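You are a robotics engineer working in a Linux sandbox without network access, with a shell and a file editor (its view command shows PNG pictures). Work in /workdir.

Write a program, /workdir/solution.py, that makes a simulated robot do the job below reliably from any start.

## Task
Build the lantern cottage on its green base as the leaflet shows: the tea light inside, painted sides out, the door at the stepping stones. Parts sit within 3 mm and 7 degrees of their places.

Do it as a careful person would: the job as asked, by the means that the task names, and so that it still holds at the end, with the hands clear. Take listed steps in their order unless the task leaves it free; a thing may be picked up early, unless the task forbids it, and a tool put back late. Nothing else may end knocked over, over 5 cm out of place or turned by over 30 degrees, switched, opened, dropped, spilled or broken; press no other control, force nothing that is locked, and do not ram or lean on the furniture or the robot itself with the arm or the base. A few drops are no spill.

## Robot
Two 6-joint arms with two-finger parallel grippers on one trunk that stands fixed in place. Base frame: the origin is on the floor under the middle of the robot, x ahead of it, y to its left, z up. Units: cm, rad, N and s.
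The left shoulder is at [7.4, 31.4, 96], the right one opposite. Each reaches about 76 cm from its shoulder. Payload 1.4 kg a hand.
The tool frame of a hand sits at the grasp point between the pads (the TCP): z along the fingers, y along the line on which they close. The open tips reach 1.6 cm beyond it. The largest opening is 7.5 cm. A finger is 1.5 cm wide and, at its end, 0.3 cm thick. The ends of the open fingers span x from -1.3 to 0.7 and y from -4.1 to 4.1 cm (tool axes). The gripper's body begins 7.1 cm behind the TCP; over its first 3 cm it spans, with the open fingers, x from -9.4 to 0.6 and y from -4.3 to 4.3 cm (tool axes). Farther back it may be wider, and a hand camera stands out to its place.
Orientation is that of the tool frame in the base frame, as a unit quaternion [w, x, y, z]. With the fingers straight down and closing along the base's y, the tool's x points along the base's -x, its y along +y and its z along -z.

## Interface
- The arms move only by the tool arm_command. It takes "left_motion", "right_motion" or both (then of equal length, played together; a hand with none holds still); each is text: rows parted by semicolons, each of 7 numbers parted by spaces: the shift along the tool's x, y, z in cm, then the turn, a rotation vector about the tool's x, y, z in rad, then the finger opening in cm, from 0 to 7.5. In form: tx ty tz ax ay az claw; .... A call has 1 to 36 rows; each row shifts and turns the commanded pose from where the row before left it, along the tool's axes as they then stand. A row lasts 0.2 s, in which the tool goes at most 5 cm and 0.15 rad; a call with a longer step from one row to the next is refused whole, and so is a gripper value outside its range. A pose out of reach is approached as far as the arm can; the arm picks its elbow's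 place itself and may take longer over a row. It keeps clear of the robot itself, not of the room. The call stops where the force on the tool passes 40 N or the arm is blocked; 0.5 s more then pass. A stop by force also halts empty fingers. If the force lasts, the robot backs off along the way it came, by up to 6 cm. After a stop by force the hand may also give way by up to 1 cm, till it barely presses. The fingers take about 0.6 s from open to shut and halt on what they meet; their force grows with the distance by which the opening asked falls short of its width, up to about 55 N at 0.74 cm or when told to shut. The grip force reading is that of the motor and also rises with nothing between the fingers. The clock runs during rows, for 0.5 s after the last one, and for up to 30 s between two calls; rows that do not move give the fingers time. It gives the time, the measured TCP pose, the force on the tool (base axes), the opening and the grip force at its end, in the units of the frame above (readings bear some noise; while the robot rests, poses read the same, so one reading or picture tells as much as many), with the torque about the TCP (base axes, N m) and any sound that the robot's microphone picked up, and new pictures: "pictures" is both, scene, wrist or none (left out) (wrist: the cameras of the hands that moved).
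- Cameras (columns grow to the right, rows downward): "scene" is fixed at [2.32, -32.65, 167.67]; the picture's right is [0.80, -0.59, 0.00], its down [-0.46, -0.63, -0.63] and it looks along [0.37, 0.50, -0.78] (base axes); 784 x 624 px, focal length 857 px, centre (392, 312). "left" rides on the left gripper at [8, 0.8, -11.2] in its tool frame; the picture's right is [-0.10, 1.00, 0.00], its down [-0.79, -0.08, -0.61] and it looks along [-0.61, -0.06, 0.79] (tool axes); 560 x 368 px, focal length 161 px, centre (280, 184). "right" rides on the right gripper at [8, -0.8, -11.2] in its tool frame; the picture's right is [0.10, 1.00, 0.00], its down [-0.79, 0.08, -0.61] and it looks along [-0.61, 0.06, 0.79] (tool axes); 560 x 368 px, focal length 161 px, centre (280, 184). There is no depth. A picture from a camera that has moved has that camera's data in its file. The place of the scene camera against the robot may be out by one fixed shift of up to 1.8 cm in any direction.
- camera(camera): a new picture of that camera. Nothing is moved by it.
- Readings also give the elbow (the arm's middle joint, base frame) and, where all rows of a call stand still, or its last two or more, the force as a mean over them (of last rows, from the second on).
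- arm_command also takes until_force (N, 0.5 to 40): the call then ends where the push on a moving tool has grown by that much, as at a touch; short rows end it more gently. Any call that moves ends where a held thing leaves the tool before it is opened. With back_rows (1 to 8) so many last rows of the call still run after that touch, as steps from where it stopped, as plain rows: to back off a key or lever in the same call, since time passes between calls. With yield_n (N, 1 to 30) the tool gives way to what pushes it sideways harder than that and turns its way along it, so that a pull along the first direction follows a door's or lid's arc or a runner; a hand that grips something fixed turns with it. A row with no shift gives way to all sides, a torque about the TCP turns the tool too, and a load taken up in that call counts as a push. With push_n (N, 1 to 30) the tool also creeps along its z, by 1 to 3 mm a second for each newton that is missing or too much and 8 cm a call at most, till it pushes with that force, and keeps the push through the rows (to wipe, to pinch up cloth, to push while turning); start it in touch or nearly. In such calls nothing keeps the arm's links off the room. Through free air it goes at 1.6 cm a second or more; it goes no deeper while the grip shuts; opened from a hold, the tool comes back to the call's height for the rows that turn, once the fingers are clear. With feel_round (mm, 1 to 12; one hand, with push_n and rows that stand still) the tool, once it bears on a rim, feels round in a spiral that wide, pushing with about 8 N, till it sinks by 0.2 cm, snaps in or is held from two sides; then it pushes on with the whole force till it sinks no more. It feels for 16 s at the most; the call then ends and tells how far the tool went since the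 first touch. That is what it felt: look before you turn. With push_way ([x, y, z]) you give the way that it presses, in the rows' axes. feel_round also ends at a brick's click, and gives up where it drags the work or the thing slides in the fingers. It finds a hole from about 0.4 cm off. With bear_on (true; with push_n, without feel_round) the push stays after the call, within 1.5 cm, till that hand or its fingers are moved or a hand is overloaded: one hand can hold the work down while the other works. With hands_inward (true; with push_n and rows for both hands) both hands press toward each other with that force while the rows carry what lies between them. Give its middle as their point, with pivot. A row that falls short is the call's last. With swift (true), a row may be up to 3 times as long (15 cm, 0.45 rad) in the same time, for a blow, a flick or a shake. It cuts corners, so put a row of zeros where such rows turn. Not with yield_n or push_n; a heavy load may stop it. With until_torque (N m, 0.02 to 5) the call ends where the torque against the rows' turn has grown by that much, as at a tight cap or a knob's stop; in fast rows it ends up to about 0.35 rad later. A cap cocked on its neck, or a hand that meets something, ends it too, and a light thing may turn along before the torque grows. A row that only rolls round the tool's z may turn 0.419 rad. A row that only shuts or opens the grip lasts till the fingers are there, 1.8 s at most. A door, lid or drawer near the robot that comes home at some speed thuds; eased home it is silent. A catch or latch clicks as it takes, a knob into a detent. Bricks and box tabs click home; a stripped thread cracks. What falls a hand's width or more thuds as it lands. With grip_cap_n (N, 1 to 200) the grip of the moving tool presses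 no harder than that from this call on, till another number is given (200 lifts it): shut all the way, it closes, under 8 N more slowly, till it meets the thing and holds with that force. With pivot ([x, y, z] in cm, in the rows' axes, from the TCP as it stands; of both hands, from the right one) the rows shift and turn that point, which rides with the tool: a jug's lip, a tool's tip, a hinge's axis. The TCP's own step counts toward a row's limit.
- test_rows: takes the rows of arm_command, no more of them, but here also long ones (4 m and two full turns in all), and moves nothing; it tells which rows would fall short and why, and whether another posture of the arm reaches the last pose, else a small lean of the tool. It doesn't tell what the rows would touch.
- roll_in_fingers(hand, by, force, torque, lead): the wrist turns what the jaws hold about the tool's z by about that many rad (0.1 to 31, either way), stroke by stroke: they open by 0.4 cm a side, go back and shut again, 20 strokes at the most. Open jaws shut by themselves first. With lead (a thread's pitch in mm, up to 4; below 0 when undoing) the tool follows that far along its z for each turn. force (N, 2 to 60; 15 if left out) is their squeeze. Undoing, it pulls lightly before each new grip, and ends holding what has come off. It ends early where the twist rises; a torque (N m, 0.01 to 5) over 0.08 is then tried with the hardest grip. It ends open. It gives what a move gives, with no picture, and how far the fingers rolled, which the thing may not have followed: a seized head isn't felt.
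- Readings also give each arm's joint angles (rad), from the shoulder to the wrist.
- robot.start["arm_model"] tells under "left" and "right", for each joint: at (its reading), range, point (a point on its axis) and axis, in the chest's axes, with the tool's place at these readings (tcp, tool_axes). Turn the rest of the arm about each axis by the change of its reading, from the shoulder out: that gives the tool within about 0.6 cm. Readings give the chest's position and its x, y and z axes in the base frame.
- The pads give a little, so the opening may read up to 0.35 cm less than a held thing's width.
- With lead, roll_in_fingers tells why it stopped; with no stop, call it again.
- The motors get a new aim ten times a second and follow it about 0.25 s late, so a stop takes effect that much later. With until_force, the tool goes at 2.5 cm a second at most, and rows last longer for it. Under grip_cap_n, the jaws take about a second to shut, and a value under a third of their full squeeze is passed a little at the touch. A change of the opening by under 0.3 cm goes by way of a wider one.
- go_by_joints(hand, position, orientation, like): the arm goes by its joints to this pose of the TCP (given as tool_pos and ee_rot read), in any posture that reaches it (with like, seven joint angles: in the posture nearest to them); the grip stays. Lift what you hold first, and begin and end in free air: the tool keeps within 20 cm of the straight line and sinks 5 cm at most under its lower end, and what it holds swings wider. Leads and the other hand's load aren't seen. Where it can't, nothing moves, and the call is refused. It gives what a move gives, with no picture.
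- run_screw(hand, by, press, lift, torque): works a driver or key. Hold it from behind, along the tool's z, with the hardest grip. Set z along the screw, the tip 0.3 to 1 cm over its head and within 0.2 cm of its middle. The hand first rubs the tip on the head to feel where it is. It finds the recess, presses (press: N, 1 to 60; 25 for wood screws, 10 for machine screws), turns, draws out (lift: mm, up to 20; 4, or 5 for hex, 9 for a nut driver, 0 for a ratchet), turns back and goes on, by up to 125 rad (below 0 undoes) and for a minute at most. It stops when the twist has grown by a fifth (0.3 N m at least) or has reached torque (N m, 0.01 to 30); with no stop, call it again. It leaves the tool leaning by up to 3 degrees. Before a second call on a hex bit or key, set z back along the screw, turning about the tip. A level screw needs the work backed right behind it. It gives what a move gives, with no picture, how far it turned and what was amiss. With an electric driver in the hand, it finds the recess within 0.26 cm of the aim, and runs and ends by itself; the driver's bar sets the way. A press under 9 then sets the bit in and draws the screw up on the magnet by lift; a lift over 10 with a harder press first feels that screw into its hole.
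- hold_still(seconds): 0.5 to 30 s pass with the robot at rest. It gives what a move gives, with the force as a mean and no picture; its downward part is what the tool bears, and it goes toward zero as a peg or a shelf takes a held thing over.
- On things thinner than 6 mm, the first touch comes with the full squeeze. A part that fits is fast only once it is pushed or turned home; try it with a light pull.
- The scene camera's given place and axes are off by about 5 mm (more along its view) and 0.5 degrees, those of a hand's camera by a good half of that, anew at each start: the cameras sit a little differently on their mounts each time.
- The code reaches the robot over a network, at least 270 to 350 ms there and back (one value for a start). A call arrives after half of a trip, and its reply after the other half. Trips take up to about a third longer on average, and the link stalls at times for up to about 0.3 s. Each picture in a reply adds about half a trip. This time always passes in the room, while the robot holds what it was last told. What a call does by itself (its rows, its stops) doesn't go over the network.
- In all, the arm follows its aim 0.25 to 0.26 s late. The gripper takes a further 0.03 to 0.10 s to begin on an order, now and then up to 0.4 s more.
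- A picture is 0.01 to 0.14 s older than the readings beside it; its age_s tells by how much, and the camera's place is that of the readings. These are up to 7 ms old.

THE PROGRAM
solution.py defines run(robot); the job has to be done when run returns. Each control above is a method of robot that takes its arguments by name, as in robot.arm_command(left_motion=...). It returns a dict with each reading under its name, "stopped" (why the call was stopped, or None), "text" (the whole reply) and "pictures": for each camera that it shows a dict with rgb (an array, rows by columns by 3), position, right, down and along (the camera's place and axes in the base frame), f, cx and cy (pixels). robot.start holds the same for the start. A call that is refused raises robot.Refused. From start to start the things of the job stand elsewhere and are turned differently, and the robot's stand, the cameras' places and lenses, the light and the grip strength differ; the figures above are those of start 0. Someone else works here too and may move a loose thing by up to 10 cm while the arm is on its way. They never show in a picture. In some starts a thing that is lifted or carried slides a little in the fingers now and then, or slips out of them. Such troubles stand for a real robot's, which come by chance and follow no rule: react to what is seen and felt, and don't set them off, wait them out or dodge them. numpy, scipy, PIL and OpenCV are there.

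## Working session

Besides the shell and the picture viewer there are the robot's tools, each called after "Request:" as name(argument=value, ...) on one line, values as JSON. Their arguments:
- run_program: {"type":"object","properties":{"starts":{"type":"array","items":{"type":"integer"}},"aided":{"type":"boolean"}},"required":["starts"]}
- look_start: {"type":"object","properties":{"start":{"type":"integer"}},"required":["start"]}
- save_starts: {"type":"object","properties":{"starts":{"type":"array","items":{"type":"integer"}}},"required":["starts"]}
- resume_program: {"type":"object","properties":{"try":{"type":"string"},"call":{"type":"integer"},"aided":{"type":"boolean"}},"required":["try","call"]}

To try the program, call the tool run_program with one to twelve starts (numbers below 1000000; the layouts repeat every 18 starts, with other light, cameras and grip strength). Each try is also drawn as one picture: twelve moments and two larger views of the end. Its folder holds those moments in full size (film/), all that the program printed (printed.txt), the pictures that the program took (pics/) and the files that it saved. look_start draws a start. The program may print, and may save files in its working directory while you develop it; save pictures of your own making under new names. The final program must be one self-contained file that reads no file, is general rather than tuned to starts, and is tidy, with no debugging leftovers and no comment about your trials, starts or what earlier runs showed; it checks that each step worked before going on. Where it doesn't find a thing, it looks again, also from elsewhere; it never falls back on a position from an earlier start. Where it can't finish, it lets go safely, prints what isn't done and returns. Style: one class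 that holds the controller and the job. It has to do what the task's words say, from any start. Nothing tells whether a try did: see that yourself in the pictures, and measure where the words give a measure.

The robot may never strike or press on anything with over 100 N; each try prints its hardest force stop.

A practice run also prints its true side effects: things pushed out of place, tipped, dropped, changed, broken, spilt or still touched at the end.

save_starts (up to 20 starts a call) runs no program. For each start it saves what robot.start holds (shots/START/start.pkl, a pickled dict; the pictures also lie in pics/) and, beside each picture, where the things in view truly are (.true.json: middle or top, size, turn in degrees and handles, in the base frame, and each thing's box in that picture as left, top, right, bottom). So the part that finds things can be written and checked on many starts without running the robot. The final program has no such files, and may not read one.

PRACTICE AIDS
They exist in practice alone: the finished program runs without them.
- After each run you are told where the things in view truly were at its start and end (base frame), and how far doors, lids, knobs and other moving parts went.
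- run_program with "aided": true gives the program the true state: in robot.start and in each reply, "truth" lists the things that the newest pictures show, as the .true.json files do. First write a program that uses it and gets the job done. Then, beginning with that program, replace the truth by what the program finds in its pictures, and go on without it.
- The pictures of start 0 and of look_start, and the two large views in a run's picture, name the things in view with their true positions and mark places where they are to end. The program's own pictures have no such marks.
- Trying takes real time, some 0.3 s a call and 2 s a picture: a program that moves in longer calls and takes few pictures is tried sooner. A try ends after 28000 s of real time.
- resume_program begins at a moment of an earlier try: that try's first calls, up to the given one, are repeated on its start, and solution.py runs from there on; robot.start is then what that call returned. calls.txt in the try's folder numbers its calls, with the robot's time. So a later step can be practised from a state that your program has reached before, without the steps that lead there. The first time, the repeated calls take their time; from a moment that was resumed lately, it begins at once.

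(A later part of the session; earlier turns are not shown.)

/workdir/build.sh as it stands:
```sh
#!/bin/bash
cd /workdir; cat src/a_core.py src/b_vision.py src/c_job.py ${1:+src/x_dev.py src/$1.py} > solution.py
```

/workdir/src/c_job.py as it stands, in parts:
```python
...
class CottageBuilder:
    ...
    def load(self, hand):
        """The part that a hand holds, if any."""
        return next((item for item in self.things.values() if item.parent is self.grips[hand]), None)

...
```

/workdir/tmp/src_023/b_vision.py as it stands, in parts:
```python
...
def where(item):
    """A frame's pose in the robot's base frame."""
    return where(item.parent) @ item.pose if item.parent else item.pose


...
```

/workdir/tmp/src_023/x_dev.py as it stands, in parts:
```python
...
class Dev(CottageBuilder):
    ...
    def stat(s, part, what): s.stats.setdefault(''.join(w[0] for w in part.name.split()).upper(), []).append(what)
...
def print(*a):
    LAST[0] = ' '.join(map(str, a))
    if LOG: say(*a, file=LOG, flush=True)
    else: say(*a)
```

```bash
cd /workdir && cat src/x_dev.py src/e9.py; cat tmp/snap.py tmp/p4.py tmp/endcheck.py
```

```text
# ================================================================ development harness
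import pickle, time, os, traceback, copy, sys
np.set_printoptions(precision=2, suppress=True, linewidth=220)
UNITS = np.array([1, 1, 1, 1 / DEG, 1 / DEG, 1 / DEG])


def true_things(tr):
    W = {}
    for t in tr:
        n = t['name'].replace('cottage ', '').replace('electric ', '').replace('slotted ', '')
        if n not in MODELS: continue
        T = shift(*t['centre'][:2], t['foot_top_z'][0]) @ turn('z', t['yaw'] * DEG)
        if n == 'base': T = T @ shift(-1.99, 1.19)
        W.setdefault(n, []).append(T)
    return W


class Tap:
    def __init__(s, robot):
        s.r = robot; s.start = robot.start; s.Refused = robot.Refused; s.log = [('start', {}, robot.start)]; s.truth = robot.start.get('truth')
    def __getattr__(s, name):
        def call(**kw):
            r = getattr(s.r, name)(**kw); s.log.append((name, kw, r))
            if r.get('truth'): s.truth = r['truth']
            if r.get('stopped'): print('   STOPPED', r['stopped'])
            for line in r['text'].split('\n'):
                if 'sound' in line or 'heard' in line or 'thud' in line or 'reach' in line or 'leant' in line: print('   TEXT', line)
            return r
        return call


def draw(view, k=2):
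    a = cv2.resize(view.image.astype(np.uint8), None, fx=k, fy=k, interpolation=cv2.INTER_CUBIC)
    m = edge_marks(view, [b.name for b in view.bodies[2:]], 2.5)
    if m is None: return a[:, :, ::-1]
    edge_errors(view, match_edges(view, m, 2.5), {}, .6)
    for u, h in zip(m.pixel, m.hit / m.weight):
        cv2.circle(a, tuple(np.round(((u + .5) * k - .5) * 16).astype(int).tolist()), 12, (0, 255, 255) if h > .5 else (255, 0, 0), -1, cv2.LINE_AA, 4)
    return a[:, :, ::-1]


def six(v): return '[' + ' '.join('%.2f' % x for x in v * UNITS) + ']'


def truth_of(tr, item):
    key = item.name.split()[-1] if 'wall' in item.name or 'stand' in item.name else item.name
    c = [t for t in tr or [] if key in t['name'] and 'foot_top_z' in t]
    return min(c, key=lambda t: size(np.array(t['centre']) - where(item)[:3, 3])) if c else None


def mid(item):
    P = carry(where(item), item.shape.points); return (P.min(0) + P.max(0)) / 2


class Dev(CottageBuilder):
    n = 0; current = None; save = True; stats = {}; snaps = []; repeats = 1
    def examine(s, views, wanted=None, crowded=False):
        memo = {id(x): x for x in [*MODELS.values(), *KINDS.values(), *WALL_KINDS, s.reply] + [v.image for v in views]}
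        if len(views) == 1:
            v = views[0]; st = {k: getattr(s, k) for k in ('things', 'tools', 'cameras', 'grips', 'errors', 'table', 'mounts', 'opening', 'margin', 'future')}
            s.snaps.append((s.n + 1, len(s.robot.log) - 1, copy.deepcopy((st, altered(v, image=None), wanted, crowded), memo)))
        t = time.process_time(); seen = super().examine(views, wanted, crowded)
        for v in views:
            s.n += 1
            if s.save: cv2.imwrite('look%03d.jpg' % s.n, draw(v))
        h = v.tool.name; ld = s.load(h); extra = ''
        if ld:
            extra = ' grip ' + six(between(np.eye(4), ld.parent.pose))
            T, B = truth_of(s.robot.truth, ld), truth_of(s.robot.truth, s.things['base'])
            if T and B:
                e = mid(ld) - T['centre'] - (carry(where(s.things['base']), np.array([[1.99, -1.19, 0]]))[0] - (*B['centre'][:2], 74))
                P = carry(where(ld), ld.shape.points)[:, 2]
                extra += ' err [%.2f %.2f %.2f %.2f]' % (*e @ v.tool.pose[:3, :3], np.ptp(P) - np.ptp(T['foot_top_z']))
            if s.current and s.current[0] is ld:
                w = s.current[1].way; R = inverse((where(w.carrier) if w.carrier else np.eye(4)) @ w.seat) @ where(ld); c = (carry(R, w.corner) - w.corner)[0]
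                c[:2] *= np.where(w.sides, w.sides, 1)
                extra += ' rel ' + six(np.r_[c, between(np.eye(4), R)[3:]])
        if h in s.aims: extra += ' lag ' + six(offset(v.tool.reading, s.aims[h]))
        print('  look', s.n, 'c%d' % (len(s.robot.log) - 1), 't%d' % s.reply['time_s'], 'surp', six(offset(v.tool.prior, v.tool.pose)) + extra,
              ', '.join('%s %d %.2f' % (k, x.length, x.share) for k, x in seen.items() if x.length > 10 and (x.share < .65 or (ld and k == ld.name) or len(views) > 1)),
              'LOST' * any(i.lost for i in s.things.values()), *[i.name for i in s.things.values() if i.lost], '%.1fs' % (time.process_time() - t))
        return seen
    def check_grip(s, part, views):
        g = part.parent; old = g.prior; fresh = g.cov[0, 0] > IN_FINGERS[0, 0] * 2; super().check_grip(part, views); d = between(old, g.prior)
        if size(d) > 1e-6: print('   fresh' if fresh else '   SLID', six(d))
        if size(d) > 1e-6 and not fresh: s.stat(part, '~')
    def stat(s, part, what): s.stats.setdefault(''.join(w[0] for w in part.name.split()).upper(), []).append(what)
    def find(s, item, views, *a, **k):
        old = where(item); best = super().find(item, views, *a, **k)
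        print('   find', item.name, a, k, 'none' if not best else 'merit %d at %s moved %s' % (best.merit, where(item)[:3, 3], six(offset(old, where(item)))))
        return best
    def follow(s, item, views):
        was = item.placed; ok = super().follow(item, views)
        if was != item.placed: print('   PLACED', item.name, item.placed, 'lost' * item.lost, six(between(item.kind.ways[0].seat, item.pose))); s.stat(item, '+' if item.placed else 'UNSEATED')
        return ok
    def plan(s, part):
        t = time.process_time(); p = super().plan(part)
        print(' plan', part.name, p.hand, '%.1f' % p.cost, 'way', p.way.index, 'give', between(np.eye(4), p.give)[3:] / DEG, 'grasp', p.grasp[:3, 3], p.grasp[:3, 2], '%.1fs' % (time.process_time() - t))
        return p
    def tr(s, part):
        t = truth_of(s.robot.truth, part)
        if t: print('   TRUTH', (t['centre'], t.get('yaw'), t.get('tilt'), t.get('foot_top_z')))
    def pick(s, part, plan):
        print('PICK', part.name, plan.hand, 'c%d' % (len(s.robot.log) - 1)); s.current = None
        super().pick(part, plan); print('   width', s.reply[plan.hand + '_gripper_width'])
    def place(s, part, plan):
        print('PLACE', part.name, plan.hand, 'way', plan.way.index, 'c%d' % (len(s.robot.log) - 1)); s.current = part, plan
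        super().place(part, plan)
        print('RESULT', part.name, 'held' if s.load(plan.hand) else ('seated' if part.placed else 'table' if not plan.way.carrier else 'NOT SEATED')); s.tr(part)
        if not plan.way.carrier: s.stat(part, 'T')
    def lead_in(s, hand, part, way):
        s.n0 = s.n; ok = super().lead_in(hand, part, way); print('   caught', ok, 'looks', s.n - s.n0)
        if not ok: s.stat(part, 'x')
        return ok
    def seat_of(s, part):
        ok = super().seat_of(part)
        if sys._getframe(1).f_code.co_name != 'settle': return ok
        print('   sunk', bool(ok)); s.tr(part); s.stat(part, 'ok' if ok else 'high'); part.oks = getattr(part, 'oks', 0) + bool(ok)
        if ok: part.failures = 0
        return ok if part.oks >= s.repeats else None
    def aim(s, hand, *a, **k):
        ok = super().aim(hand, *a, **k)
        if not ok: print('   AIM FAILED'); s.stats.setdefault('!', []).append('aim')
        return ok
    def check_turns(s, part, views, *a):
        old = part.pose; super().check_turns(part, views, *a)
        if old is not part.pose: print('   TURNED', part.name, six(between(old, part.pose)), part.placed); s.stat(part, 'TURN')
    def back_off(s):
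        s.stats.setdefault('!', []).append(LAST[0][9:]); super().back_off()


def dev_run(robot):
    global LOG
    LOG = open('dev.txt', 'w'); tap = Tap(robot); t = time.time(); b = Dev(tap)
    try:
        b.build()
    except Exception:
        print(traceback.format_exc()); say(traceback.format_exc()[-300:])
    finally:
        say(LAST[0], ' | '.join(k + ' ' + ' '.join(v) for k, v in b.stats.items())[:500], 'wall %d cpu %d' % (time.time() - t, time.process_time()))
        pickle.dump(tap.log, open('log.pkl', 'wb')); pickle.dump((b.snaps, MODELS), open('snaps.pkl', 'wb'))


LOG = None; LAST = ['']; say = print
def print(*a):
    LAST[0] = ' '.join(map(str, a))
    if LOG: say(*a, file=LOG, flush=True)
    else: say(*a)


def door_way(x, kept, rows, tips, rights):
    seat, corner = shift(0, -4.39, FLOOR), (4.4 * x, -0.6)
    out = np.sign(corner)
    def pose(x, y, z, shares=(1, 1, 1)):
        tilt, lean, twist = np.multiply(tips, shares) * (out[0], -out[1], out.prod()) * DEG
        return seat @ shift(*out * (x, y), z) @ about((*corner, 0), turn("z", twist) @ turn("y", tilt) @ turn("x", lean))
    way = way_in(seat, rows, corner, tips, kept)
    if rights: way.righting = np.array([pose(a, b, c, (0, 1, 1) if k < len(rights) - 1 else (0, kept, 0)) for k, (a, b, c) in enumerate(rights)])
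    return way

HEAD = DOOR_ROWS[:4]
VARIANTS = {
    'A': (DOOR_ROWS, (3.5, 10, 0), None),
    'B': (HEAD + [(-0.4, -0.5, 0.35), (0.4, -0.3, 0.3), (0.55, 0.55, 0.3)], (3.5, 10, 0.8), None),
    'D': (HEAD + [(-0.4, -0.5, 0.3), (0.4, -0.3, 0.25), (0.55, 0.55, 0.25)], (3.5, 14, 0.8), None),
    'C': (HEAD + [(-0.4, -0.55, 0.3), (0.55, -0.45, 0.25)], (3.5, 14, 0), [(.5, -.4, .3), (.5, .55, .25), (.5, .55, .1), (.33, .33, 0)]),
}
class Done(Exception): pass
class Exp(Dev):
    def place(s, part, plan):
        if part.name != 'door gable' or not plan.way.carrier: return super().place(part, plan)
        x, kept = list(product(SIGNS, KEPT[:2]))[plan.way.index]
        s.repeats = 99; names = list(VARIANTS); k0 = int(s.reply['time_s'] * 10) % len(names); s.stats.clear(); res = {n: [] for n in names}
        for k in range(3 * len(names)):
            n = names[(k + k0) % len(names)]; print('VARIANT', n)
            way = altered(door_way(x, kept, *VARIANTS[n]), carrier=plan.way.carrier, index=plan.way.index)
            s.stats['DG'] = []
            if not s.load(plan.hand): break
            s.attempt(super().place, part, altered(plan, way=way))
            res[n].append(''.join(s.stats['DG']) or '-')
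        s.stats.clear(); s.stats.update(res); print('done')
        raise Done
    def build(s):
        try: super().build()
        except Done: pass
Dev = Exp
run = dev_run
"""load(RUN, LOOK=-1) -> builder with the state before that look"""
import sys,pickle,types,numpy as np
S=types.ModuleType('solution'); sys.modules['solution']=S
exec(compile(''.join(open(f'/workdir/src/{f}.py').read() for f in ('a_core','b_vision','c_job')),'sol','exec'),S.__dict__)
globals().update({k:v for k,v in vars(S).items() if not k.startswith('__')})
np.set_printoptions(precision=2,suppress=True,linewidth=200)
def kind_of(n): return 'stand' if 'stand' in n else 'wall' if 'wall' in n else n
def load(run,look=-1):
    log=pickle.load(open(f'/workdir/runs/{run}/log.pkl','rb')); snaps,_=pickle.load(open(f'/workdir/runs/{run}/snaps.pkl','rb'))
    class R: start=log[0][2]
    b=CottageBuilder(R); sn=snaps[-1] if look<0 else next(s for s in snaps if s[0]==look)
    vars(b).update(sn[2][0])
    for n,it in b.things.items():
        it.shape=MODELS[kind_of(n)]
        if 'wall' in n: it.kind=WALL_KINDS[int(it.kind.ways[0].seat[0,3]>0)]
        else: it.kind=KINDS[kind_of(n)]
    b.log=log; b.snaps=snaps
    return b
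# offline: a panel lies flat somewhere near its stand; can it be brought to its seat?
import sys
src=open('/workdir/tmp/p3.py').read().split("if __name__")[0]; exec(src)
import io,contextlib
from collections import Counter
res=Counter()
for k in map(int,sys.argv[2:]):
  for rep in range(int(sys.argv[1])):
    class R:
        start=pickle.load(open(f'/workdir/shots/{k}/start.pkl','rb')); Refused=KeyError
    b=Sim(R); b.W=world(k); x0,y0,x1,y1=TAB[k]; b.tab=np.array([(x0,y0),(x1,y1)],float)
    if 'leaflet' not in b.W: b.W['leaflet']=shift(76,b.W['base'][1,3],74)@turn('z',-np.pi/2)
    b.survey(); rng=np.random.default_rng(k*100+rep); name=ORDER[1+rng.integers(4)]; part=b.things[name]
    for n in ORDER[:ORDER.index(name)]:
        it=b.things[n]; it.parent=b.things['base']; it.pose=it.kind.ways[0].seat; it.placed=True
    at=where(part)[:3,3]; part.parent=None
    while True:
        T=shift(*(at[:2]+rng.normal(0,7,2)+(-3,0)))@attitudes(part.shape,[(rng.choice([-90,90]),0)],[rng.uniform(0,360)])[0,0]; P=carry(T,part.shape.outline)
        if inside(b.table,P[:,:2]).min()>0 and all(distance(o.shape,where(o),P,20).min()>0.05 for o in b.things.values() if o is not part): break
    expect(part,T,ON_TABLE); out=io.StringIO(); t=time.time(); bad=0
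    with contextlib.redirect_stdout(out):
        for i in range(14):
            if part.placed or bad>2: break
            bad+=not b.attempt(b.advance,[part])
    L=[' '.join(l.split()[-4:-2]) if 'way ' in l and 'Setb' not in l else l[9:40] for l in out.getvalue().split('\n') if 'way ' in l or 'Setback' in l]
    res[name.split()[-1],part.placed]+=1
    print(k,name,mid(part)[:2] if 0 else P.mean(0)[:2].round(),part.placed,' | '.join(L)[:110],'%ds'%(time.time()-t))
print(res)
import pickle,sys,glob,numpy as np
IDEAL={'door':[(0,-4.39,80.455,0)],'window':[(0,4.39,80.455,180)],'wall':[(3.8,0,78.21,90),(-3.8,0,78.21,-90)],'light':[(0,0,77.0,None)],'roof':[(0,0,84.25,0)],'chimney':[(0,3.59,89.0,'q')]}
for f in sorted(sum((glob.glob(f'runs/{a}*/log.pkl') for a in sys.argv[1:]),[])):
    log=pickle.load(open(f,'rb')); last={}; base=b0=None
    for nm,kw,r in log:
        tr=r.get('truth') or []
        base=next((t for t in tr if 'base' in t['name']),base); b0=b0 or base
        if base is None: continue
        a=np.radians(base['yaw']); R=np.array([[np.cos(a),-np.sin(a)],[np.sin(a),np.cos(a)]]); o=np.array(base['centre'][:2])+R@(-1.99,1.19)
        for t in tr:
            k=next((k for k in IDEAL if k in t['name'] and 'foot_top_z' in t),None)
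            if not k: continue
            p=(np.array(t['centre'][:2])-o)@R; I=min(IDEAL[k],key=lambda I:np.hypot(*(p-I[:2])))
            e=np.r_[p-I[:2],t['centre'][2]-I[2]]
            if k=='wall' and np.linalg.norm(e)>3: continue
            y=0 if I[3] is None else (t['yaw']-base['yaw']+45)%90-45 if I[3]=='q' else (t['yaw']-base['yaw']-I[3]+180)%360-180
            last[k[:4]+('%+d'%np.sign(I[0]) if k=='wall' else '')]=(np.linalg.norm(e),max(abs(y),t.get('tilt',0)))
    print(f[5:-8],len(last),'base moved %.1f'%np.hypot(*np.subtract(base['centre'],b0['centre'])[:2]),'max %.2f %d'%tuple(np.max(list(last.values()),0)),*['%s %.2f %d'%(k,*v) for k,v in last.items() if v[0]>.2 or v[1]>3])
```

```bash
cd /workdir && cat > src/e10.py <<'EOF'


class Done(Exception): pass
class Exp(Dev):
    armed = dropped = False
    def __init__(s, robot):
        super().__init__(robot)
        s.rng = np.random.default_rng(int(1e3 * abs(sum(robot.start['pictures']['scene']['position']))))
        s.victim = s.rng.integers(4); s.count = 0
    def place(s, part, plan):
        if part.kind.span and not s.dropped:
            s.armed = s.count == s.victim and not part.tried; s.count += not part.tried
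        super().place(part, plan)
        if s.dropped is part and part.placed: print('recovered'); raise Done
    def play(s, hand, commands):
        if s.armed and s.load(hand):
            s.armed = False; s.dropped = part = s.load(hand); n = int(min(len(commands), s.rng.integers(3, 14)))
            super().play(hand, commands[:n]); print('DROP', part.name, n, len(commands), where(part)[:3, 3]); s.stat(part, 'DROP')
            s.robot.arm_command(**{hand + '_motion': '; '.join(['0 0 0 0 0 0 2.4'] * 5 + ['0 0 0 0 0 0 0'] * 4)})
            commands = [s.command[hand]]
        super().play(hand, commands)
    def build(s):
        try: super().build()
        except Done: pass
Dev = Exp
run = dev_run
EOF
./build.sh e10 && python -c "import solution" && awk 'length>120' src/[abc]_*.py | wc -l
```

```text
0
```

Request:
run_program(starts=[112,113,114,115,116,117,118,119,120,121,122,123], aided=true)

```text
start 112: the program ran to its end; ended at 804 s after 345 calls; force stops 0; side effects: none; picture: runs/024_start112/film.png
truly, at the start (base frame, cm): cottage base middle [53.7, 8.5, 76.1], turned -86.0 degrees; door gable middle [56.7, 25.1, 80.0], turned -90.0 degrees; cottage wall middle [49.7, 25.0, 77.7], turned -90.0 degrees; window gable middle [54.0, -14.9, 80.0], turned -127.0 degrees; cottage wall middle [48.4, -10.7, 77.7], turned -127.0 degrees; cottage roof middle [62.0, 41.9, 78.5], turned -174.0 degrees; chimney middle [62.5, -23.9, 75.4], turned 97.0 degrees; electric tea light middle [52.3, -30.8, 75.8], turned 31.0 degrees; door lever middle [13.9, 62.2, 102.1], turned to -0.0 degrees (shut 0.0, open 40.0); slotted stand middle [53.2, 25.0, 74.8], turned -90.0 degrees; door middle [-15.0, 62.2, 99.9], turned to 0.0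 degrees (shut 0.0, open 100.0)
truly, at the end (base frame, cm): cottage base middle [48.5, 2.9, 76.1], turned -89.0 degrees; door gable middle [52.1, 17.1, 75.7], turned 2.0 degrees; cottage wall middle [49.8, 1.1, 78.2], turned 1.0 degrees; window gable middle [54.1, 5.0, 80.5], turned 91.0 degrees; cottage wall middle [49.6, 8.7, 78.2], turned -179.0 degrees; cottage roof middle [62.0, 41.9, 78.5], turned -174.0 degrees; chimney middle [35.2, -1.6, 75.4], turned 123.0 degrees; electric tea light middle [49.7, 5.0, 77.0], turned 165.0 degrees; door lever middle [13.9, 62.2, 102.1], turned to -0.0 degrees (shut 0.0, open 40.0); slotted stand middle [53.8, 24.8, 74.8], turned -93.0 degrees; slotted stand middle [51.3, -13.5, 74.8], turned -127.0 degrees
truly, parts that move: door lever turns from 0 (shut) to 40 (open) degrees: -0 at the start, -0 to -0 on the way, -0 at the end; door turns from 0 (shut) to 100 (open) degrees: 0 at the start, 0 to 0 on the way, 0 at the end
Not in place: door gable, roof, chimney. C T | TL T high high ok | WG T high ok | SW ok | FW ~ ok UNSEATED + | DG DROP | ! the door gable slipped out of the fingers. the fingers missed the door gable. the fingers missed the door gable. the left arm didn't get through. the door gable is not where it was. the door gable slipped out of the fingers. the door gable slipped out of the fingers. the door gable slipped out of the fingers. the door gable slipped out of the fingers. the fingers missed the door gable. the first wall is not where i wall 1333 cpu 187

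start 113: the program ran to its end; ended at 308 s after 111 calls; force stops 0; side effects: none; picture: runs/024_start113/film.png
truly, at the start (base frame, cm): cottage base middle [47.2, 13.5, 76.1], turned 91.0 degrees; door gable middle [52.0, 35.6, 80.0], turned -69.0 degrees; cottage wall middle [45.5, 33.1, 77.7], turned -69.0 degrees; window gable middle [59.5, -5.5, 80.0], turned -109.0 degrees; cottage wall middle [52.9, -3.2, 77.7], turned -109.0 degrees; cottage roof middle [46.0, 54.8, 78.5], turned -96.0 degrees; chimney middle [40.7, -21.4, 75.4], turned -129.0 degrees; electric tea light middle [44.2, -7.7, 75.8], turned 155.0 degrees; slotted stand middle [48.7, 34.3, 74.8], turned -69.0 degrees; slotted stand middle [56.2, -4.3, 74.8], turned -109.0 degrees; leaflet middle [69.7, 27.5, 87.3], turned -91.0 degrees
truly, at the end (base frame, cm): cottage base middle [47.2, 13.5, 76.1], turned 91.0 degrees; door gable middle [52.0, 35.6, 80.0], turned -69.0 degrees; cottage wall middle [34.5, 32.5, 74.6], turned 140.0 degrees; window gable middle [41.5, 11.5, 80.5], turned -89.0 degrees; cottage wall middle [45.9, 7.7, 78.2], turned 1.0 degrees; cottage roof middle [46.0, 54.8, 78.5], turned -96.0 degrees; chimney middle [40.7, -21.4, 75.4], turned -129.0 degrees; electric tea light middle [45.9, 11.4, 77.0], turned -117.0 degrees; slotted stand middle [48.7, 34.3, 74.8], turned -69.0 degrees
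truly, parts that move: door lever turns from 0 (shut) to 40 (open) degrees: -0 at the start, -0 to -0 on the way, -0 at the end
Not in place: second wall, door gable, roof, chimney. TL ok | WG ok | SW DROP | ! the second wall slipped out of the fingers. the second wall is out of reach. the second wall is out of reach. the second wall is out of reach. the second wall is out of reach. the second wall is out of reach. the second wall is out of reach. the second wall is out of reach. the second wall is out of reach. the second wall is out of reach. the second wall is out of reach. the second wall is out of reach. the second wall is out of reach. the second wall is out of reach. wall 640 cpu 101

start 114: the program ran to its end; ended at 698 s after 329 calls; force stops 0; side effects: none; picture: runs/024_start114/film.png
truly, at the start (base frame, cm): cottage base middle [55.7, 7.6, 76.1], turned -8.0 degrees; door gable middle [57.3, 26.4, 80.0], turned -86.0 degrees; cottage wall middle [50.3, 26.0, 77.7], turned -86.0 degrees; window gable middle [59.1, -10.9, 80.0], turned -87.0 degrees; cottage wall middle [52.1, -11.2, 77.7], turned -87.0 degrees; cottage roof middle [45.9, 45.7, 78.5], turned -146.0 degrees; chimney middle [54.6, -21.8, 75.4], turned -105.0 degrees; electric tea light middle [38.7, -8.5, 75.8], turned 24.0 degrees; door lever middle [13.9, 62.2, 102.1], turned to -0.0 degrees (shut 0.0, open 40.0); slotted stand middle [55.6, -11.1, 74.8], turned -87.0 degrees; slotted stand middle [53.8, 26.2, 74.8], turned -86.0 degrees; door middle [-15.0, 62.2, 99.9], turned to 0.0 degrees (shut 0.0, open 100.0)
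truly, at the end (base frame, cm): cottage base middle [55.6, 7.6, 76.1], turned -9.0 degrees; door gable middle [57.3, 26.4, 80.0], turned -86.0 degrees; cottage wall middle [57.6, 8.4, 78.2], turned 81.0 degrees; window gable middle [54.4, 13.5, 80.5], turned 171.0 degrees; cottage wall middle [50.1, 9.7, 78.2], turned -99.0 degrees; cottage roof middle [45.9, 45.7, 78.5], turned -146.0 degrees; chimney middle [36.0, -1.2, 75.4], turned 176.0 degrees; electric tea light middle [53.9, 9.0, 77.0], turned -108.0 degrees; slotted stand middle [53.8, 26.2, 74.8], turned -86.0 degrees; slotted stand middle [55.4, -11.1, 74.8], turned -87.0 degrees; leaflet middle [79.6, 5.7, 87.3], turned -87.0 degrees; door lever middle [13.9, 62.2, 102.1], turned to -0.0 degrees (shut 0.0, open 40.0)
truly, parts that move: door lever turns from 0 (shut) to 40 (open) degrees: -0 at the start, -0 to -0 on the way, -0 at the end; door turns from 0 (shut) to 100 (open) degrees: 0 at the start, 0 to 0 on the way, 0 at the end
recovered C T | TL high high high T high high high T ok | WG ~ high ok | FW DROP T ok | ! the first wall slipped out of the fingers. the second wall slid down as it was lifted. | SW ~ ok wall 1244 cpu 137

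start 115: the program ran to its end; ended at 371 s after 146 calls; force stops 0; side effects: none; picture: runs/024_start115/film.png
truly, at the start (base frame, cm): cottage base middle [49.2, 4.1, 76.1], turned 91.0 degrees; door gable middle [51.7, 23.2, 80.0], turned -89.0 degrees; cottage wall middle [44.7, 23.1, 77.7], turned -89.0 degrees; window gable middle [54.8, -16.4, 80.0], turned -100.0 degrees; cottage wall middle [47.9, -15.2, 77.7], turned -100.0 degrees; cottage roof middle [37.2, 39.8, 78.5], turned 138.0 degrees; chimney middle [48.9, -30.6, 75.4], turned -91.0 degrees; electric tea light middle [34.4, -9.9, 75.8], turned -36.0 degrees; slotted stand middle [51.3, -15.8, 74.8], turned -100.0 degrees; slotted stand middle [48.2, 23.1, 74.8], turned -89.0 degrees; leaflet middle [71.4, -5.5, 87.3], turned -84.0 degrees
truly, at the end (base frame, cm): cottage base middle [49.1, 4.1, 76.1], turned 91.0 degrees; door gable middle [53.5, 23.3, 79.8], turned -89.0 degrees; cottage wall middle [48.5, 17.1, 76.0], turned -74.0 degrees; window gable middle [43.6, 2.0, 80.5], turned -90.0 degrees; cottage wall middle [48.0, -1.7, 78.2], turned 0.0 degrees; cottage roof middle [37.2, 39.8, 78.5], turned 138.0 degrees; chimney middle [48.9, -30.6, 75.4], turned -91.0 degrees; electric tea light middle [48.0, 2.1, 77.0], turned -65.0 degrees; slotted stand middle [48.2, 23.1, 74.8], turned -89.0 degrees; slotted stand middle [51.3, -15.8, 74.8], turned -100.0 degrees
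truly, parts that move: door lever turns from 0 (shut) to 40 (open) degrees: -0 at the start, -0 to -0 on the way, -0 at the end
Not in place: second wall, door gable, roof, chimney. TL ok | WG ok | SW DROP | ! the second wall slipped out of the fingers. the first wall slid down as it was lifted. the second wall is out of reach. the second wall is out of reach. the second wall is out of reach. the second wall is out of reach. the second wall is out of reach. the second wall is out of reach. the second wall is out of reach. the second wall is out of reach. the second wall is out of reach. the second wall is out of reach. the second wall is out of reach. the second wall is out wall 792 cpu 131

start 116: the program ran to its end; ended at 344 s after 151 calls; force stops 0; side effects: none; picture: runs/024_start116/film.png
truly, at the start (base frame, cm): cottage base middle [47.6, 10.0, 76.1], turned -171.0 degrees; door gable middle [59.8, 31.6, 80.0], turned -88.0 degrees; cottage wall middle [52.8, 31.3, 77.7], turned -88.0 degrees; window gable middle [53.0, -8.3, 80.0], turned -96.0 degrees; cottage wall middle [46.1, -7.6, 77.7], turned -96.0 degrees; cottage roof middle [42.3, 36.6, 78.5], turned 14.0 degrees; chimney middle [60.6, 5.5, 75.4], turned 121.0 degrees; electric tea light middle [36.3, -7.0, 75.8], turned 100.0 degrees; slotted stand middle [49.5, -8.0, 74.8], turned -96.0 degrees; slotted stand middle [56.3, 31.4, 74.8], turned -88.0 degrees
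truly, at the end (base frame, cm): cottage base middle [47.6, 10.0, 76.1], turned -171.0 degrees; door gable middle [59.8, 31.6, 80.0], turned -88.0 degrees; cottage wall middle [53.6, 9.6, 78.2], turned 99.0 degrees; window gable middle [50.5, 4.7, 80.5], turned 9.0 degrees; cottage wall middle [46.1, 8.4, 78.2], turned -81.0 degrees; cottage roof middle [42.3, 36.6, 78.5], turned 14.0 degrees; chimney middle [45.2, 21.8, 75.4], turned -178.0 degrees; electric tea light middle [49.8, 9.1, 77.0], turned 110.0 degrees; slotted stand middle [48.7, -7.7, 74.8], turned -95.0 degrees; slotted stand middle [56.3, 31.4, 74.8], turned -88.0 degrees; leaflet middle [75.4, 6.5, 87.3], turned -94.0 degrees
recovered C T | TL ok | WG ok UNSEATED + | ! the window gable is not where it was. the first wall slipped out of the fingers. | SW ok | FW DROP ok wall 729 cpu 73

start 117: the program ran to its end; ended at 574 s after 254 calls; force stops 0; side effects: none; picture: runs/024_start117/film.png
truly, at the start (base frame, cm): cottage base middle [53.0, 2.0, 76.1], turned -87.0 degrees; door gable middle [62.2, 26.3, 80.0], turned -71.0 degrees; cottage wall middle [55.6, 24.0, 77.7], turned -71.0 degrees; window gable middle [55.8, -17.0, 80.0], turned -79.0 degrees; cottage wall middle [48.9, -18.3, 77.7], turned -79.0 degrees; cottage roof middle [43.0, 28.6, 78.5], turned 164.0 degrees; chimney middle [36.5, -7.5, 75.4], turned 118.0 degrees; electric tea light middle [64.2, -29.7, 75.8], turned -64.0 degrees; slotted stand middle [52.3, -17.6, 74.8], turned -79.0 degrees; slotted stand middle [58.9, 25.2, 74.8], turned -71.0 degrees
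truly, at the end (base frame, cm): cottage base middle [53.1, 2.0, 76.1], turned -87.0 degrees; door gable middle [62.1, 26.3, 80.0], turned -71.0 degrees; cottage wall middle [54.1, 7.8, 78.2], turned -177.0 degrees; window gable middle [58.6, 4.3, 80.5], turned 93.0 degrees; cottage wall middle [54.4, 0.2, 78.2], turned 3.0 degrees; cottage roof middle [43.0, 28.6, 78.5], turned 164.0 degrees; chimney middle [36.5, -7.5, 75.4], turned 118.0 degrees; electric tea light middle [54.2, 4.1, 77.0], turned 62.0 degrees; slotted stand middle [58.8, 25.2, 74.8], turned -71.0 degrees; door lever middle [13.9, 57.2, 102.1], turned to -0.0 degrees (shut 0.0, open 40.0); leaflet middle [79.5, 5.0, 87.3], turned -90.0 degrees; slotted stand middle [52.3, -17.7, 74.8], turned -79.0 degrees
truly, parts that move: door lever turns from 0 (shut) to 40 (open) degrees: -0 at the start, -0 to -0 on the way, -0 at the end
recovered TL high high high T ok | WG ~ T ~ ok | ! the window gable slid down as it was lifted. the second wall slipped out of the fingers. | SW DROP T ~ ok | FW ok wall 1070 cpu 159

start 118: the program ran to its end; ended at 426 s after 191 calls; force stops 0; side effects: none; picture: runs/024_start118/film.png
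truly, at the start (base frame, cm): cottage base middle [45.4, 2.5, 76.1], turned 100.0 degrees; door gable middle [55.3, 21.4, 80.0], turned -83.0 degrees; cottage wall middle [48.3, 20.6, 77.7], turned -83.0 degrees; window gable middle [53.7, -20.4, 80.0], turned -84.0 degrees; cottage wall middle [46.7, -21.1, 77.7], turned -84.0 degrees; cottage roof middle [41.9, 37.8, 78.5], turned -62.0 degrees; chimney middle [57.5, -10.0, 75.4], turned 174.0 degrees; electric tea light middle [37.2, -19.4, 75.8], turned 150.0 degrees; slotted stand middle [51.8, 21.0, 74.8], turned -83.0 degrees; slotted stand middle [50.2, -20.7, 74.8], turned -84.0 degrees
truly, at the end (base frame, cm): cottage base middle [45.4, 2.5, 76.1], turned 100.0 degrees; door gable middle [55.3, 21.4, 80.0], turned -83.0 degrees; cottage wall middle [43.8, 4.0, 78.2], turned -170.0 degrees; window gable middle [40.1, -0.4, 80.5], turned -80.0 degrees; cottage wall middle [45.2, -3.4, 78.2], turned 10.0 degrees; cottage roof middle [41.9, 37.8, 78.5], turned -62.0 degrees; chimney middle [57.5, -10.0, 75.4], turned 174.0 degrees; electric tea light middle [44.5, 0.3, 77.0], turned 11.0 degrees; slotted stand middle [50.1, -20.8, 74.8], turned -84.0 degrees; slotted stand middle [51.8, 21.0, 74.8], turned -83.0 degrees; leaflet middle [73.7, -0.9, 87.3], turned -94.0 degrees
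truly, parts that move: door lever turns from 0 (shut) to 40 (open) degrees: -0 at the start, -0 to -0 on the way, -0 at the end
recovered TL high ok | WG ok | FW DROP T T high ok | ! the first wall slipped out of the fingers. | SW ok wall 871 cpu 96

start 119: the program ran to its end; ended at 384 s after 153 calls; force stops 0; side effects: none; picture: runs/024_start119/film.png
truly, at the start (base frame, cm): cottage base middle [48.2, 17.7, 76.1], turned -85.0 degrees; door gable middle [53.5, 34.9, 80.0], turned -102.0 degrees; cottage wall middle [46.7, 36.4, 77.7], turned -102.0 degrees; window gable middle [52.9, -3.1, 80.0], turned -106.0 degrees; cottage wall middle [46.2, -1.2, 77.7], turned -106.0 degrees; cottage roof middle [32.6, 37.1, 78.5], turned -15.0 degrees; chimney middle [36.4, 2.1, 75.4], turned -142.0 degrees; electric tea light middle [27.5, 22.4, 75.8], turned -146.0 degrees; slotted stand middle [50.1, 35.6, 74.8], turned -102.0 degrees; slotted stand middle [49.5, -2.2, 74.8], turned -106.0 degrees; leaflet middle [70.4, 20.7, 87.3], turned -94.0 degrees
truly, at the end (base frame, cm): cottage base middle [48.2, 17.7, 76.1], turned -85.0 degrees; door gable middle [53.7, 34.9, 80.0], turned -101.0 degrees; cottage wall middle [49.0, 23.6, 78.2], turned -175.0 degrees; window gable middle [53.7, 20.1, 80.5], turned 95.0 degrees; cottage wall middle [36.0, 6.6, 74.6], turned -5.0 degrees; cottage roof middle [32.6, 37.1, 78.5], turned -15.0 degrees; chimney middle [36.5, 1.6, 75.4], turned -141.0 degrees; electric tea light middle [49.2, 19.7, 77.0], turned -170.0 degrees; slotted stand middle [50.3, 35.6, 74.8], turned -101.0 degrees
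truly, parts that move: door lever turns from 0 (shut) to 40 (open) degrees: -0 at the start, -0 to -0 on the way, -0 at the end
Not in place: first wall, door gable, roof, chimney. TL ok | WG ~ T high ok | FW DROP | ! the first wall slipped out of the fingers. the fingers missed the first wall. the first wall is out of reach. the first wall is out of reach. the first wall is out of reach. the first wall is out of reach. the first wall is out of reach. the first wall is out of reach. the first wall is out of reach. the first wall is out of reach. the first wall is out of reach. the first wall is out of reach. the first wall is out of reach. the first wall is out of reach. t wall 785 cpu 114

start 120: the program ran to its end; ended at 336 s after 146 calls; force stops 0; side effects: none; picture: runs/024_start120/film.png
truly, at the start (base frame, cm): cottage base middle [43.5, 14.9, 76.1], turned 178.0 degrees; door gable middle [55.8, 35.4, 80.0], turned -70.0 degrees; cottage wall middle [49.2, 33.0, 77.7], turned -70.0 degrees; window gable middle [54.0, -11.5, 80.0], turned -83.0 degrees; cottage wall middle [47.1, -12.4, 77.7], turned -83.0 degrees; cottage roof middle [44.5, 52.9, 78.5], turned -105.0 degrees; chimney middle [34.9, 1.3, 75.4], turned 60.0 degrees; electric tea light middle [39.1, -8.6, 75.8], turned 16.0 degrees; slotted stand middle [52.5, 34.2, 74.8], turned -70.0 degrees; leaflet middle [72.8, 17.2, 87.3], turned -93.0 degrees; slotted stand middle [50.5, -12.0, 74.8], turned -83.0 degrees
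truly, at the end (base frame, cm): cottage base middle [43.5, 14.9, 76.1], turned 178.0 degrees; door gable middle [45.5, 18.0, 80.5], turned 178.0 degrees; cottage wall middle [49.3, 13.4, 78.2], turned 88.0 degrees; window gable middle [45.3, 9.2, 80.5], turned -2.0 degrees; cottage wall middle [41.6, 13.6, 78.2], turned -92.0 degrees; cottage roof middle [44.5, 52.9, 78.5], turned -105.0 degrees; chimney middle [34.9, 1.3, 75.4], turned 60.0 degrees; electric tea light middle [45.5, 13.7, 77.0], turned 43.0 degrees; slotted stand middle [52.3, 34.1, 74.8], turned -70.0 degrees; leaflet middle [72.8, 17.2, 87.3], turned -93.0 degrees; slotted stand middle [50.1, -11.8, 74.8], turned -83.0 degrees
truly, parts that move: door lever turns from 0 (shut) to 40 (open) degrees: -0 at the start, -0 to -0 on the way, -0 at the end
recovered TL ok | WG ok | SW ok | FW ok | DG DROP ok | ! the door gable slipped out of the fingers. wall 686 cpu 65

start 121: the program ran to its end; ended at 425 s after 171 calls; force stops 0; side effects: none; picture: runs/024_start121/film.png
truly, at the start (base frame, cm): cottage base middle [53.6, 11.3, 76.1], turned -87.0 degrees; door gable middle [56.2, 34.3, 80.0], turned -97.0 degrees; cottage wall middle [49.2, 35.1, 77.7], turned -97.0 degrees; window gable middle [59.3, -10.9, 80.0], turned -91.0 degrees; cottage wall middle [52.3, -10.8, 77.7], turned -91.0 degrees; cottage roof middle [37.9, 45.0, 78.5], turned -161.0 degrees; chimney middle [37.4, 3.2, 75.4], turned -25.0 degrees; electric tea light middle [41.1, -15.1, 75.8], turned -125.0 degrees; slotted stand middle [55.8, -10.9, 74.8], turned -91.0 degrees; slotted stand middle [52.7, 34.7, 74.8], turned -97.0 degrees
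truly, at the end (base frame, cm): cottage base middle [53.6, 11.3, 76.1], turned -87.0 degrees; door gable middle [54.5, 23.2, 75.8], turned -76.0 degrees; cottage wall middle [54.6, 17.2, 78.2], turned -177.0 degrees; window gable middle [59.2, 13.6, 80.5], turned 93.0 degrees; cottage wall middle [55.0, 9.5, 78.2], turned 3.0 degrees; cottage roof middle [37.9, 45.0, 78.5], turned -161.0 degrees; chimney middle [37.4, 3.2, 75.4], turned -25.0 degrees; electric tea light middle [54.6, 13.3, 77.0], turned -65.0 degrees; slotted stand middle [52.5, 34.7, 74.8], turned -97.0 degrees
truly, parts that move: door lever turns from 0 (shut) to 40 (open) degrees: -0 at the start, -0 to -0 on the way, -0 at the end
Not in place: door gable, roof, chimney. TL ok | WG T high ok | ! the window gable slid down as it was lifted. the door gable slipped out of the fingers. the door gable is out of reach. the door gable is out of reach. the door gable is out of reach. the door gable is out of reach. the door gable is out of reach. the door gable is out of reach. the door gable is out of reach. the door gable is out of reach. the door gable is out of reach. the door gable is out of reach. the door gable is out of reach. the door gable is out of reach. the wall 842 cpu 118

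start 122: the program ran to its end; ended at 444 s after 170 calls; force stops 0; side effects: none; picture: runs/024_start122/film.png
truly, at the start (base frame, cm): cottage base middle [48.6, 9.4, 76.1], turned 176.0 degrees; door gable middle [53.5, 28.4, 80.0], turned -113.0 degrees; cottage wall middle [47.1, 31.1, 77.7], turned -113.0 degrees; window gable middle [55.9, -10.6, 80.0], turned -110.0 degrees; cottage wall middle [49.3, -8.3, 77.7], turned -110.0 degrees; cottage roof middle [59.0, 48.4, 78.5], turned -69.0 degrees; chimney middle [35.5, -8.8, 75.4], turned 39.0 degrees; electric tea light middle [43.9, -24.6, 75.8], turned 18.0 degrees; door lever middle [13.9, 62.2, 102.1], turned to -0.0 degrees (shut 0.0, open 40.0); slotted stand middle [52.6, -9.4, 74.8], turned -110.0 degrees; slotted stand middle [50.3, 29.8, 74.8], turned -113.0 degrees; door middle [-15.0, 62.2, 99.9], turned to 0.0 degrees (shut 0.0, open 100.0)
truly, at the end (base frame, cm): cottage base middle [48.6, 9.4, 76.1], turned 176.0 degrees; door gable middle [49.7, 15.4, 76.6], turned 178.0 degrees; cottage wall middle [54.3, 7.7, 78.2], turned 86.0 degrees; window gable middle [50.3, 3.6, 80.5], turned -4.0 degrees; cottage wall middle [46.8, 8.3, 78.2], turned -94.0 degrees; cottage roof middle [59.0, 48.4, 78.5], turned -69.0 degrees; chimney middle [35.5, -8.8, 75.4], turned 39.0 degrees; electric tea light middle [50.5, 8.2, 77.0], turned 109.0 degrees; door lever middle [13.9, 62.2, 102.1], turned to -0.0 degrees (shut 0.0, open 40.0); slotted stand middle [50.2, 29.8, 74.8], turned -113.0 degrees; slotted stand middle [52.5, -9.5, 74.8], turned -111.0 degrees
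truly, parts that move: door lever turns from 0 (shut) to 40 (open) degrees: -0 at the start, -0 to -0 on the way, -0 at the end; door turns from 0 (shut) to 100 (open) degrees: 0 at the start, 0 to 0 on the way, 0 at the end
Not in place: door gable, roof, chimney. ! the tea light is not where it was. the door gable slipped out of the fingers. the door gable is not to be seen. the door gable is out of reach. the door gable is out of reach. the door gable is out of reach. the door gable is out of reach. the door gable is out of reach. the door gable is out of reach. the door gable is out of reach. the door gable is out of reach. the door gable is out of reach. the door gable is out of reach. the door gable is out of reach. the door gable is out of reach. |  wall 862 cpu 134

start 123: the program ran to its end; ended at 434 s after 177 calls; force stops 0; side effects: none; picture: runs/024_start123/film.png
truly, at the start (base frame, cm): cottage base middle [43.6, -5.8, 76.1], turned 89.0 degrees; door gable middle [57.1, 10.8, 80.0], turned -89.0 degrees; cottage wall middle [50.1, 10.7, 77.7], turned -89.0 degrees; window gable middle [56.2, -24.8, 80.0], turned -91.0 degrees; cottage wall middle [49.2, -24.6, 77.7], turned -91.0 degrees; cottage roof middle [39.2, 17.6, 78.5], turned -155.0 degrees; chimney middle [38.0, -19.5, 75.4], turned 6.0 degrees; electric tea light middle [31.3, -30.6, 75.8], turned -68.0 degrees; slotted stand middle [52.7, -24.7, 74.8], turned -91.0 degrees; slotted stand middle [53.6, 10.7, 74.8], turned -89.0 degrees
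truly, at the end (base frame, cm): cottage base middle [43.6, -5.8, 76.1], turned 89.0 degrees; door gable middle [46.7, -7.3, 78.9], turned 89.0 degrees; cottage wall middle [42.2, -11.6, 78.2], turned -1.0 degrees; window gable middle [37.9, -7.7, 80.5], turned -91.0 degrees; cottage wall middle [42.3, -4.0, 78.2], turned 179.0 degrees; cottage roof middle [39.2, 17.6, 78.5], turned -155.0 degrees; chimney middle [38.0, -19.5, 75.4], turned 6.0 degrees; electric tea light middle [42.4, -7.9, 77.0], turned 50.0 degrees; slotted stand middle [52.7, -24.7, 74.8], turned -91.0 degrees; door lever middle [8.9, 52.2, 102.1], turned to -0.0 degrees (shut 0.0, open 40.0); slotted stand middle [53.3, 10.7, 74.8], turned -89.0 degrees; leaflet middle [74.5, -0.8, 87.3], turned -96.0 degrees
truly, parts that move: door lever turns from 0 (shut) to 40 (open) degrees: -0 at the start, -0 to -0 on the way, -0 at the end
recovered TL ok | WG ok | FW ok | SW ok | DG DROP T ok | ! the door gable slipped out of the fingers. the door gable is not where it was. wall 835 cpu 108
```

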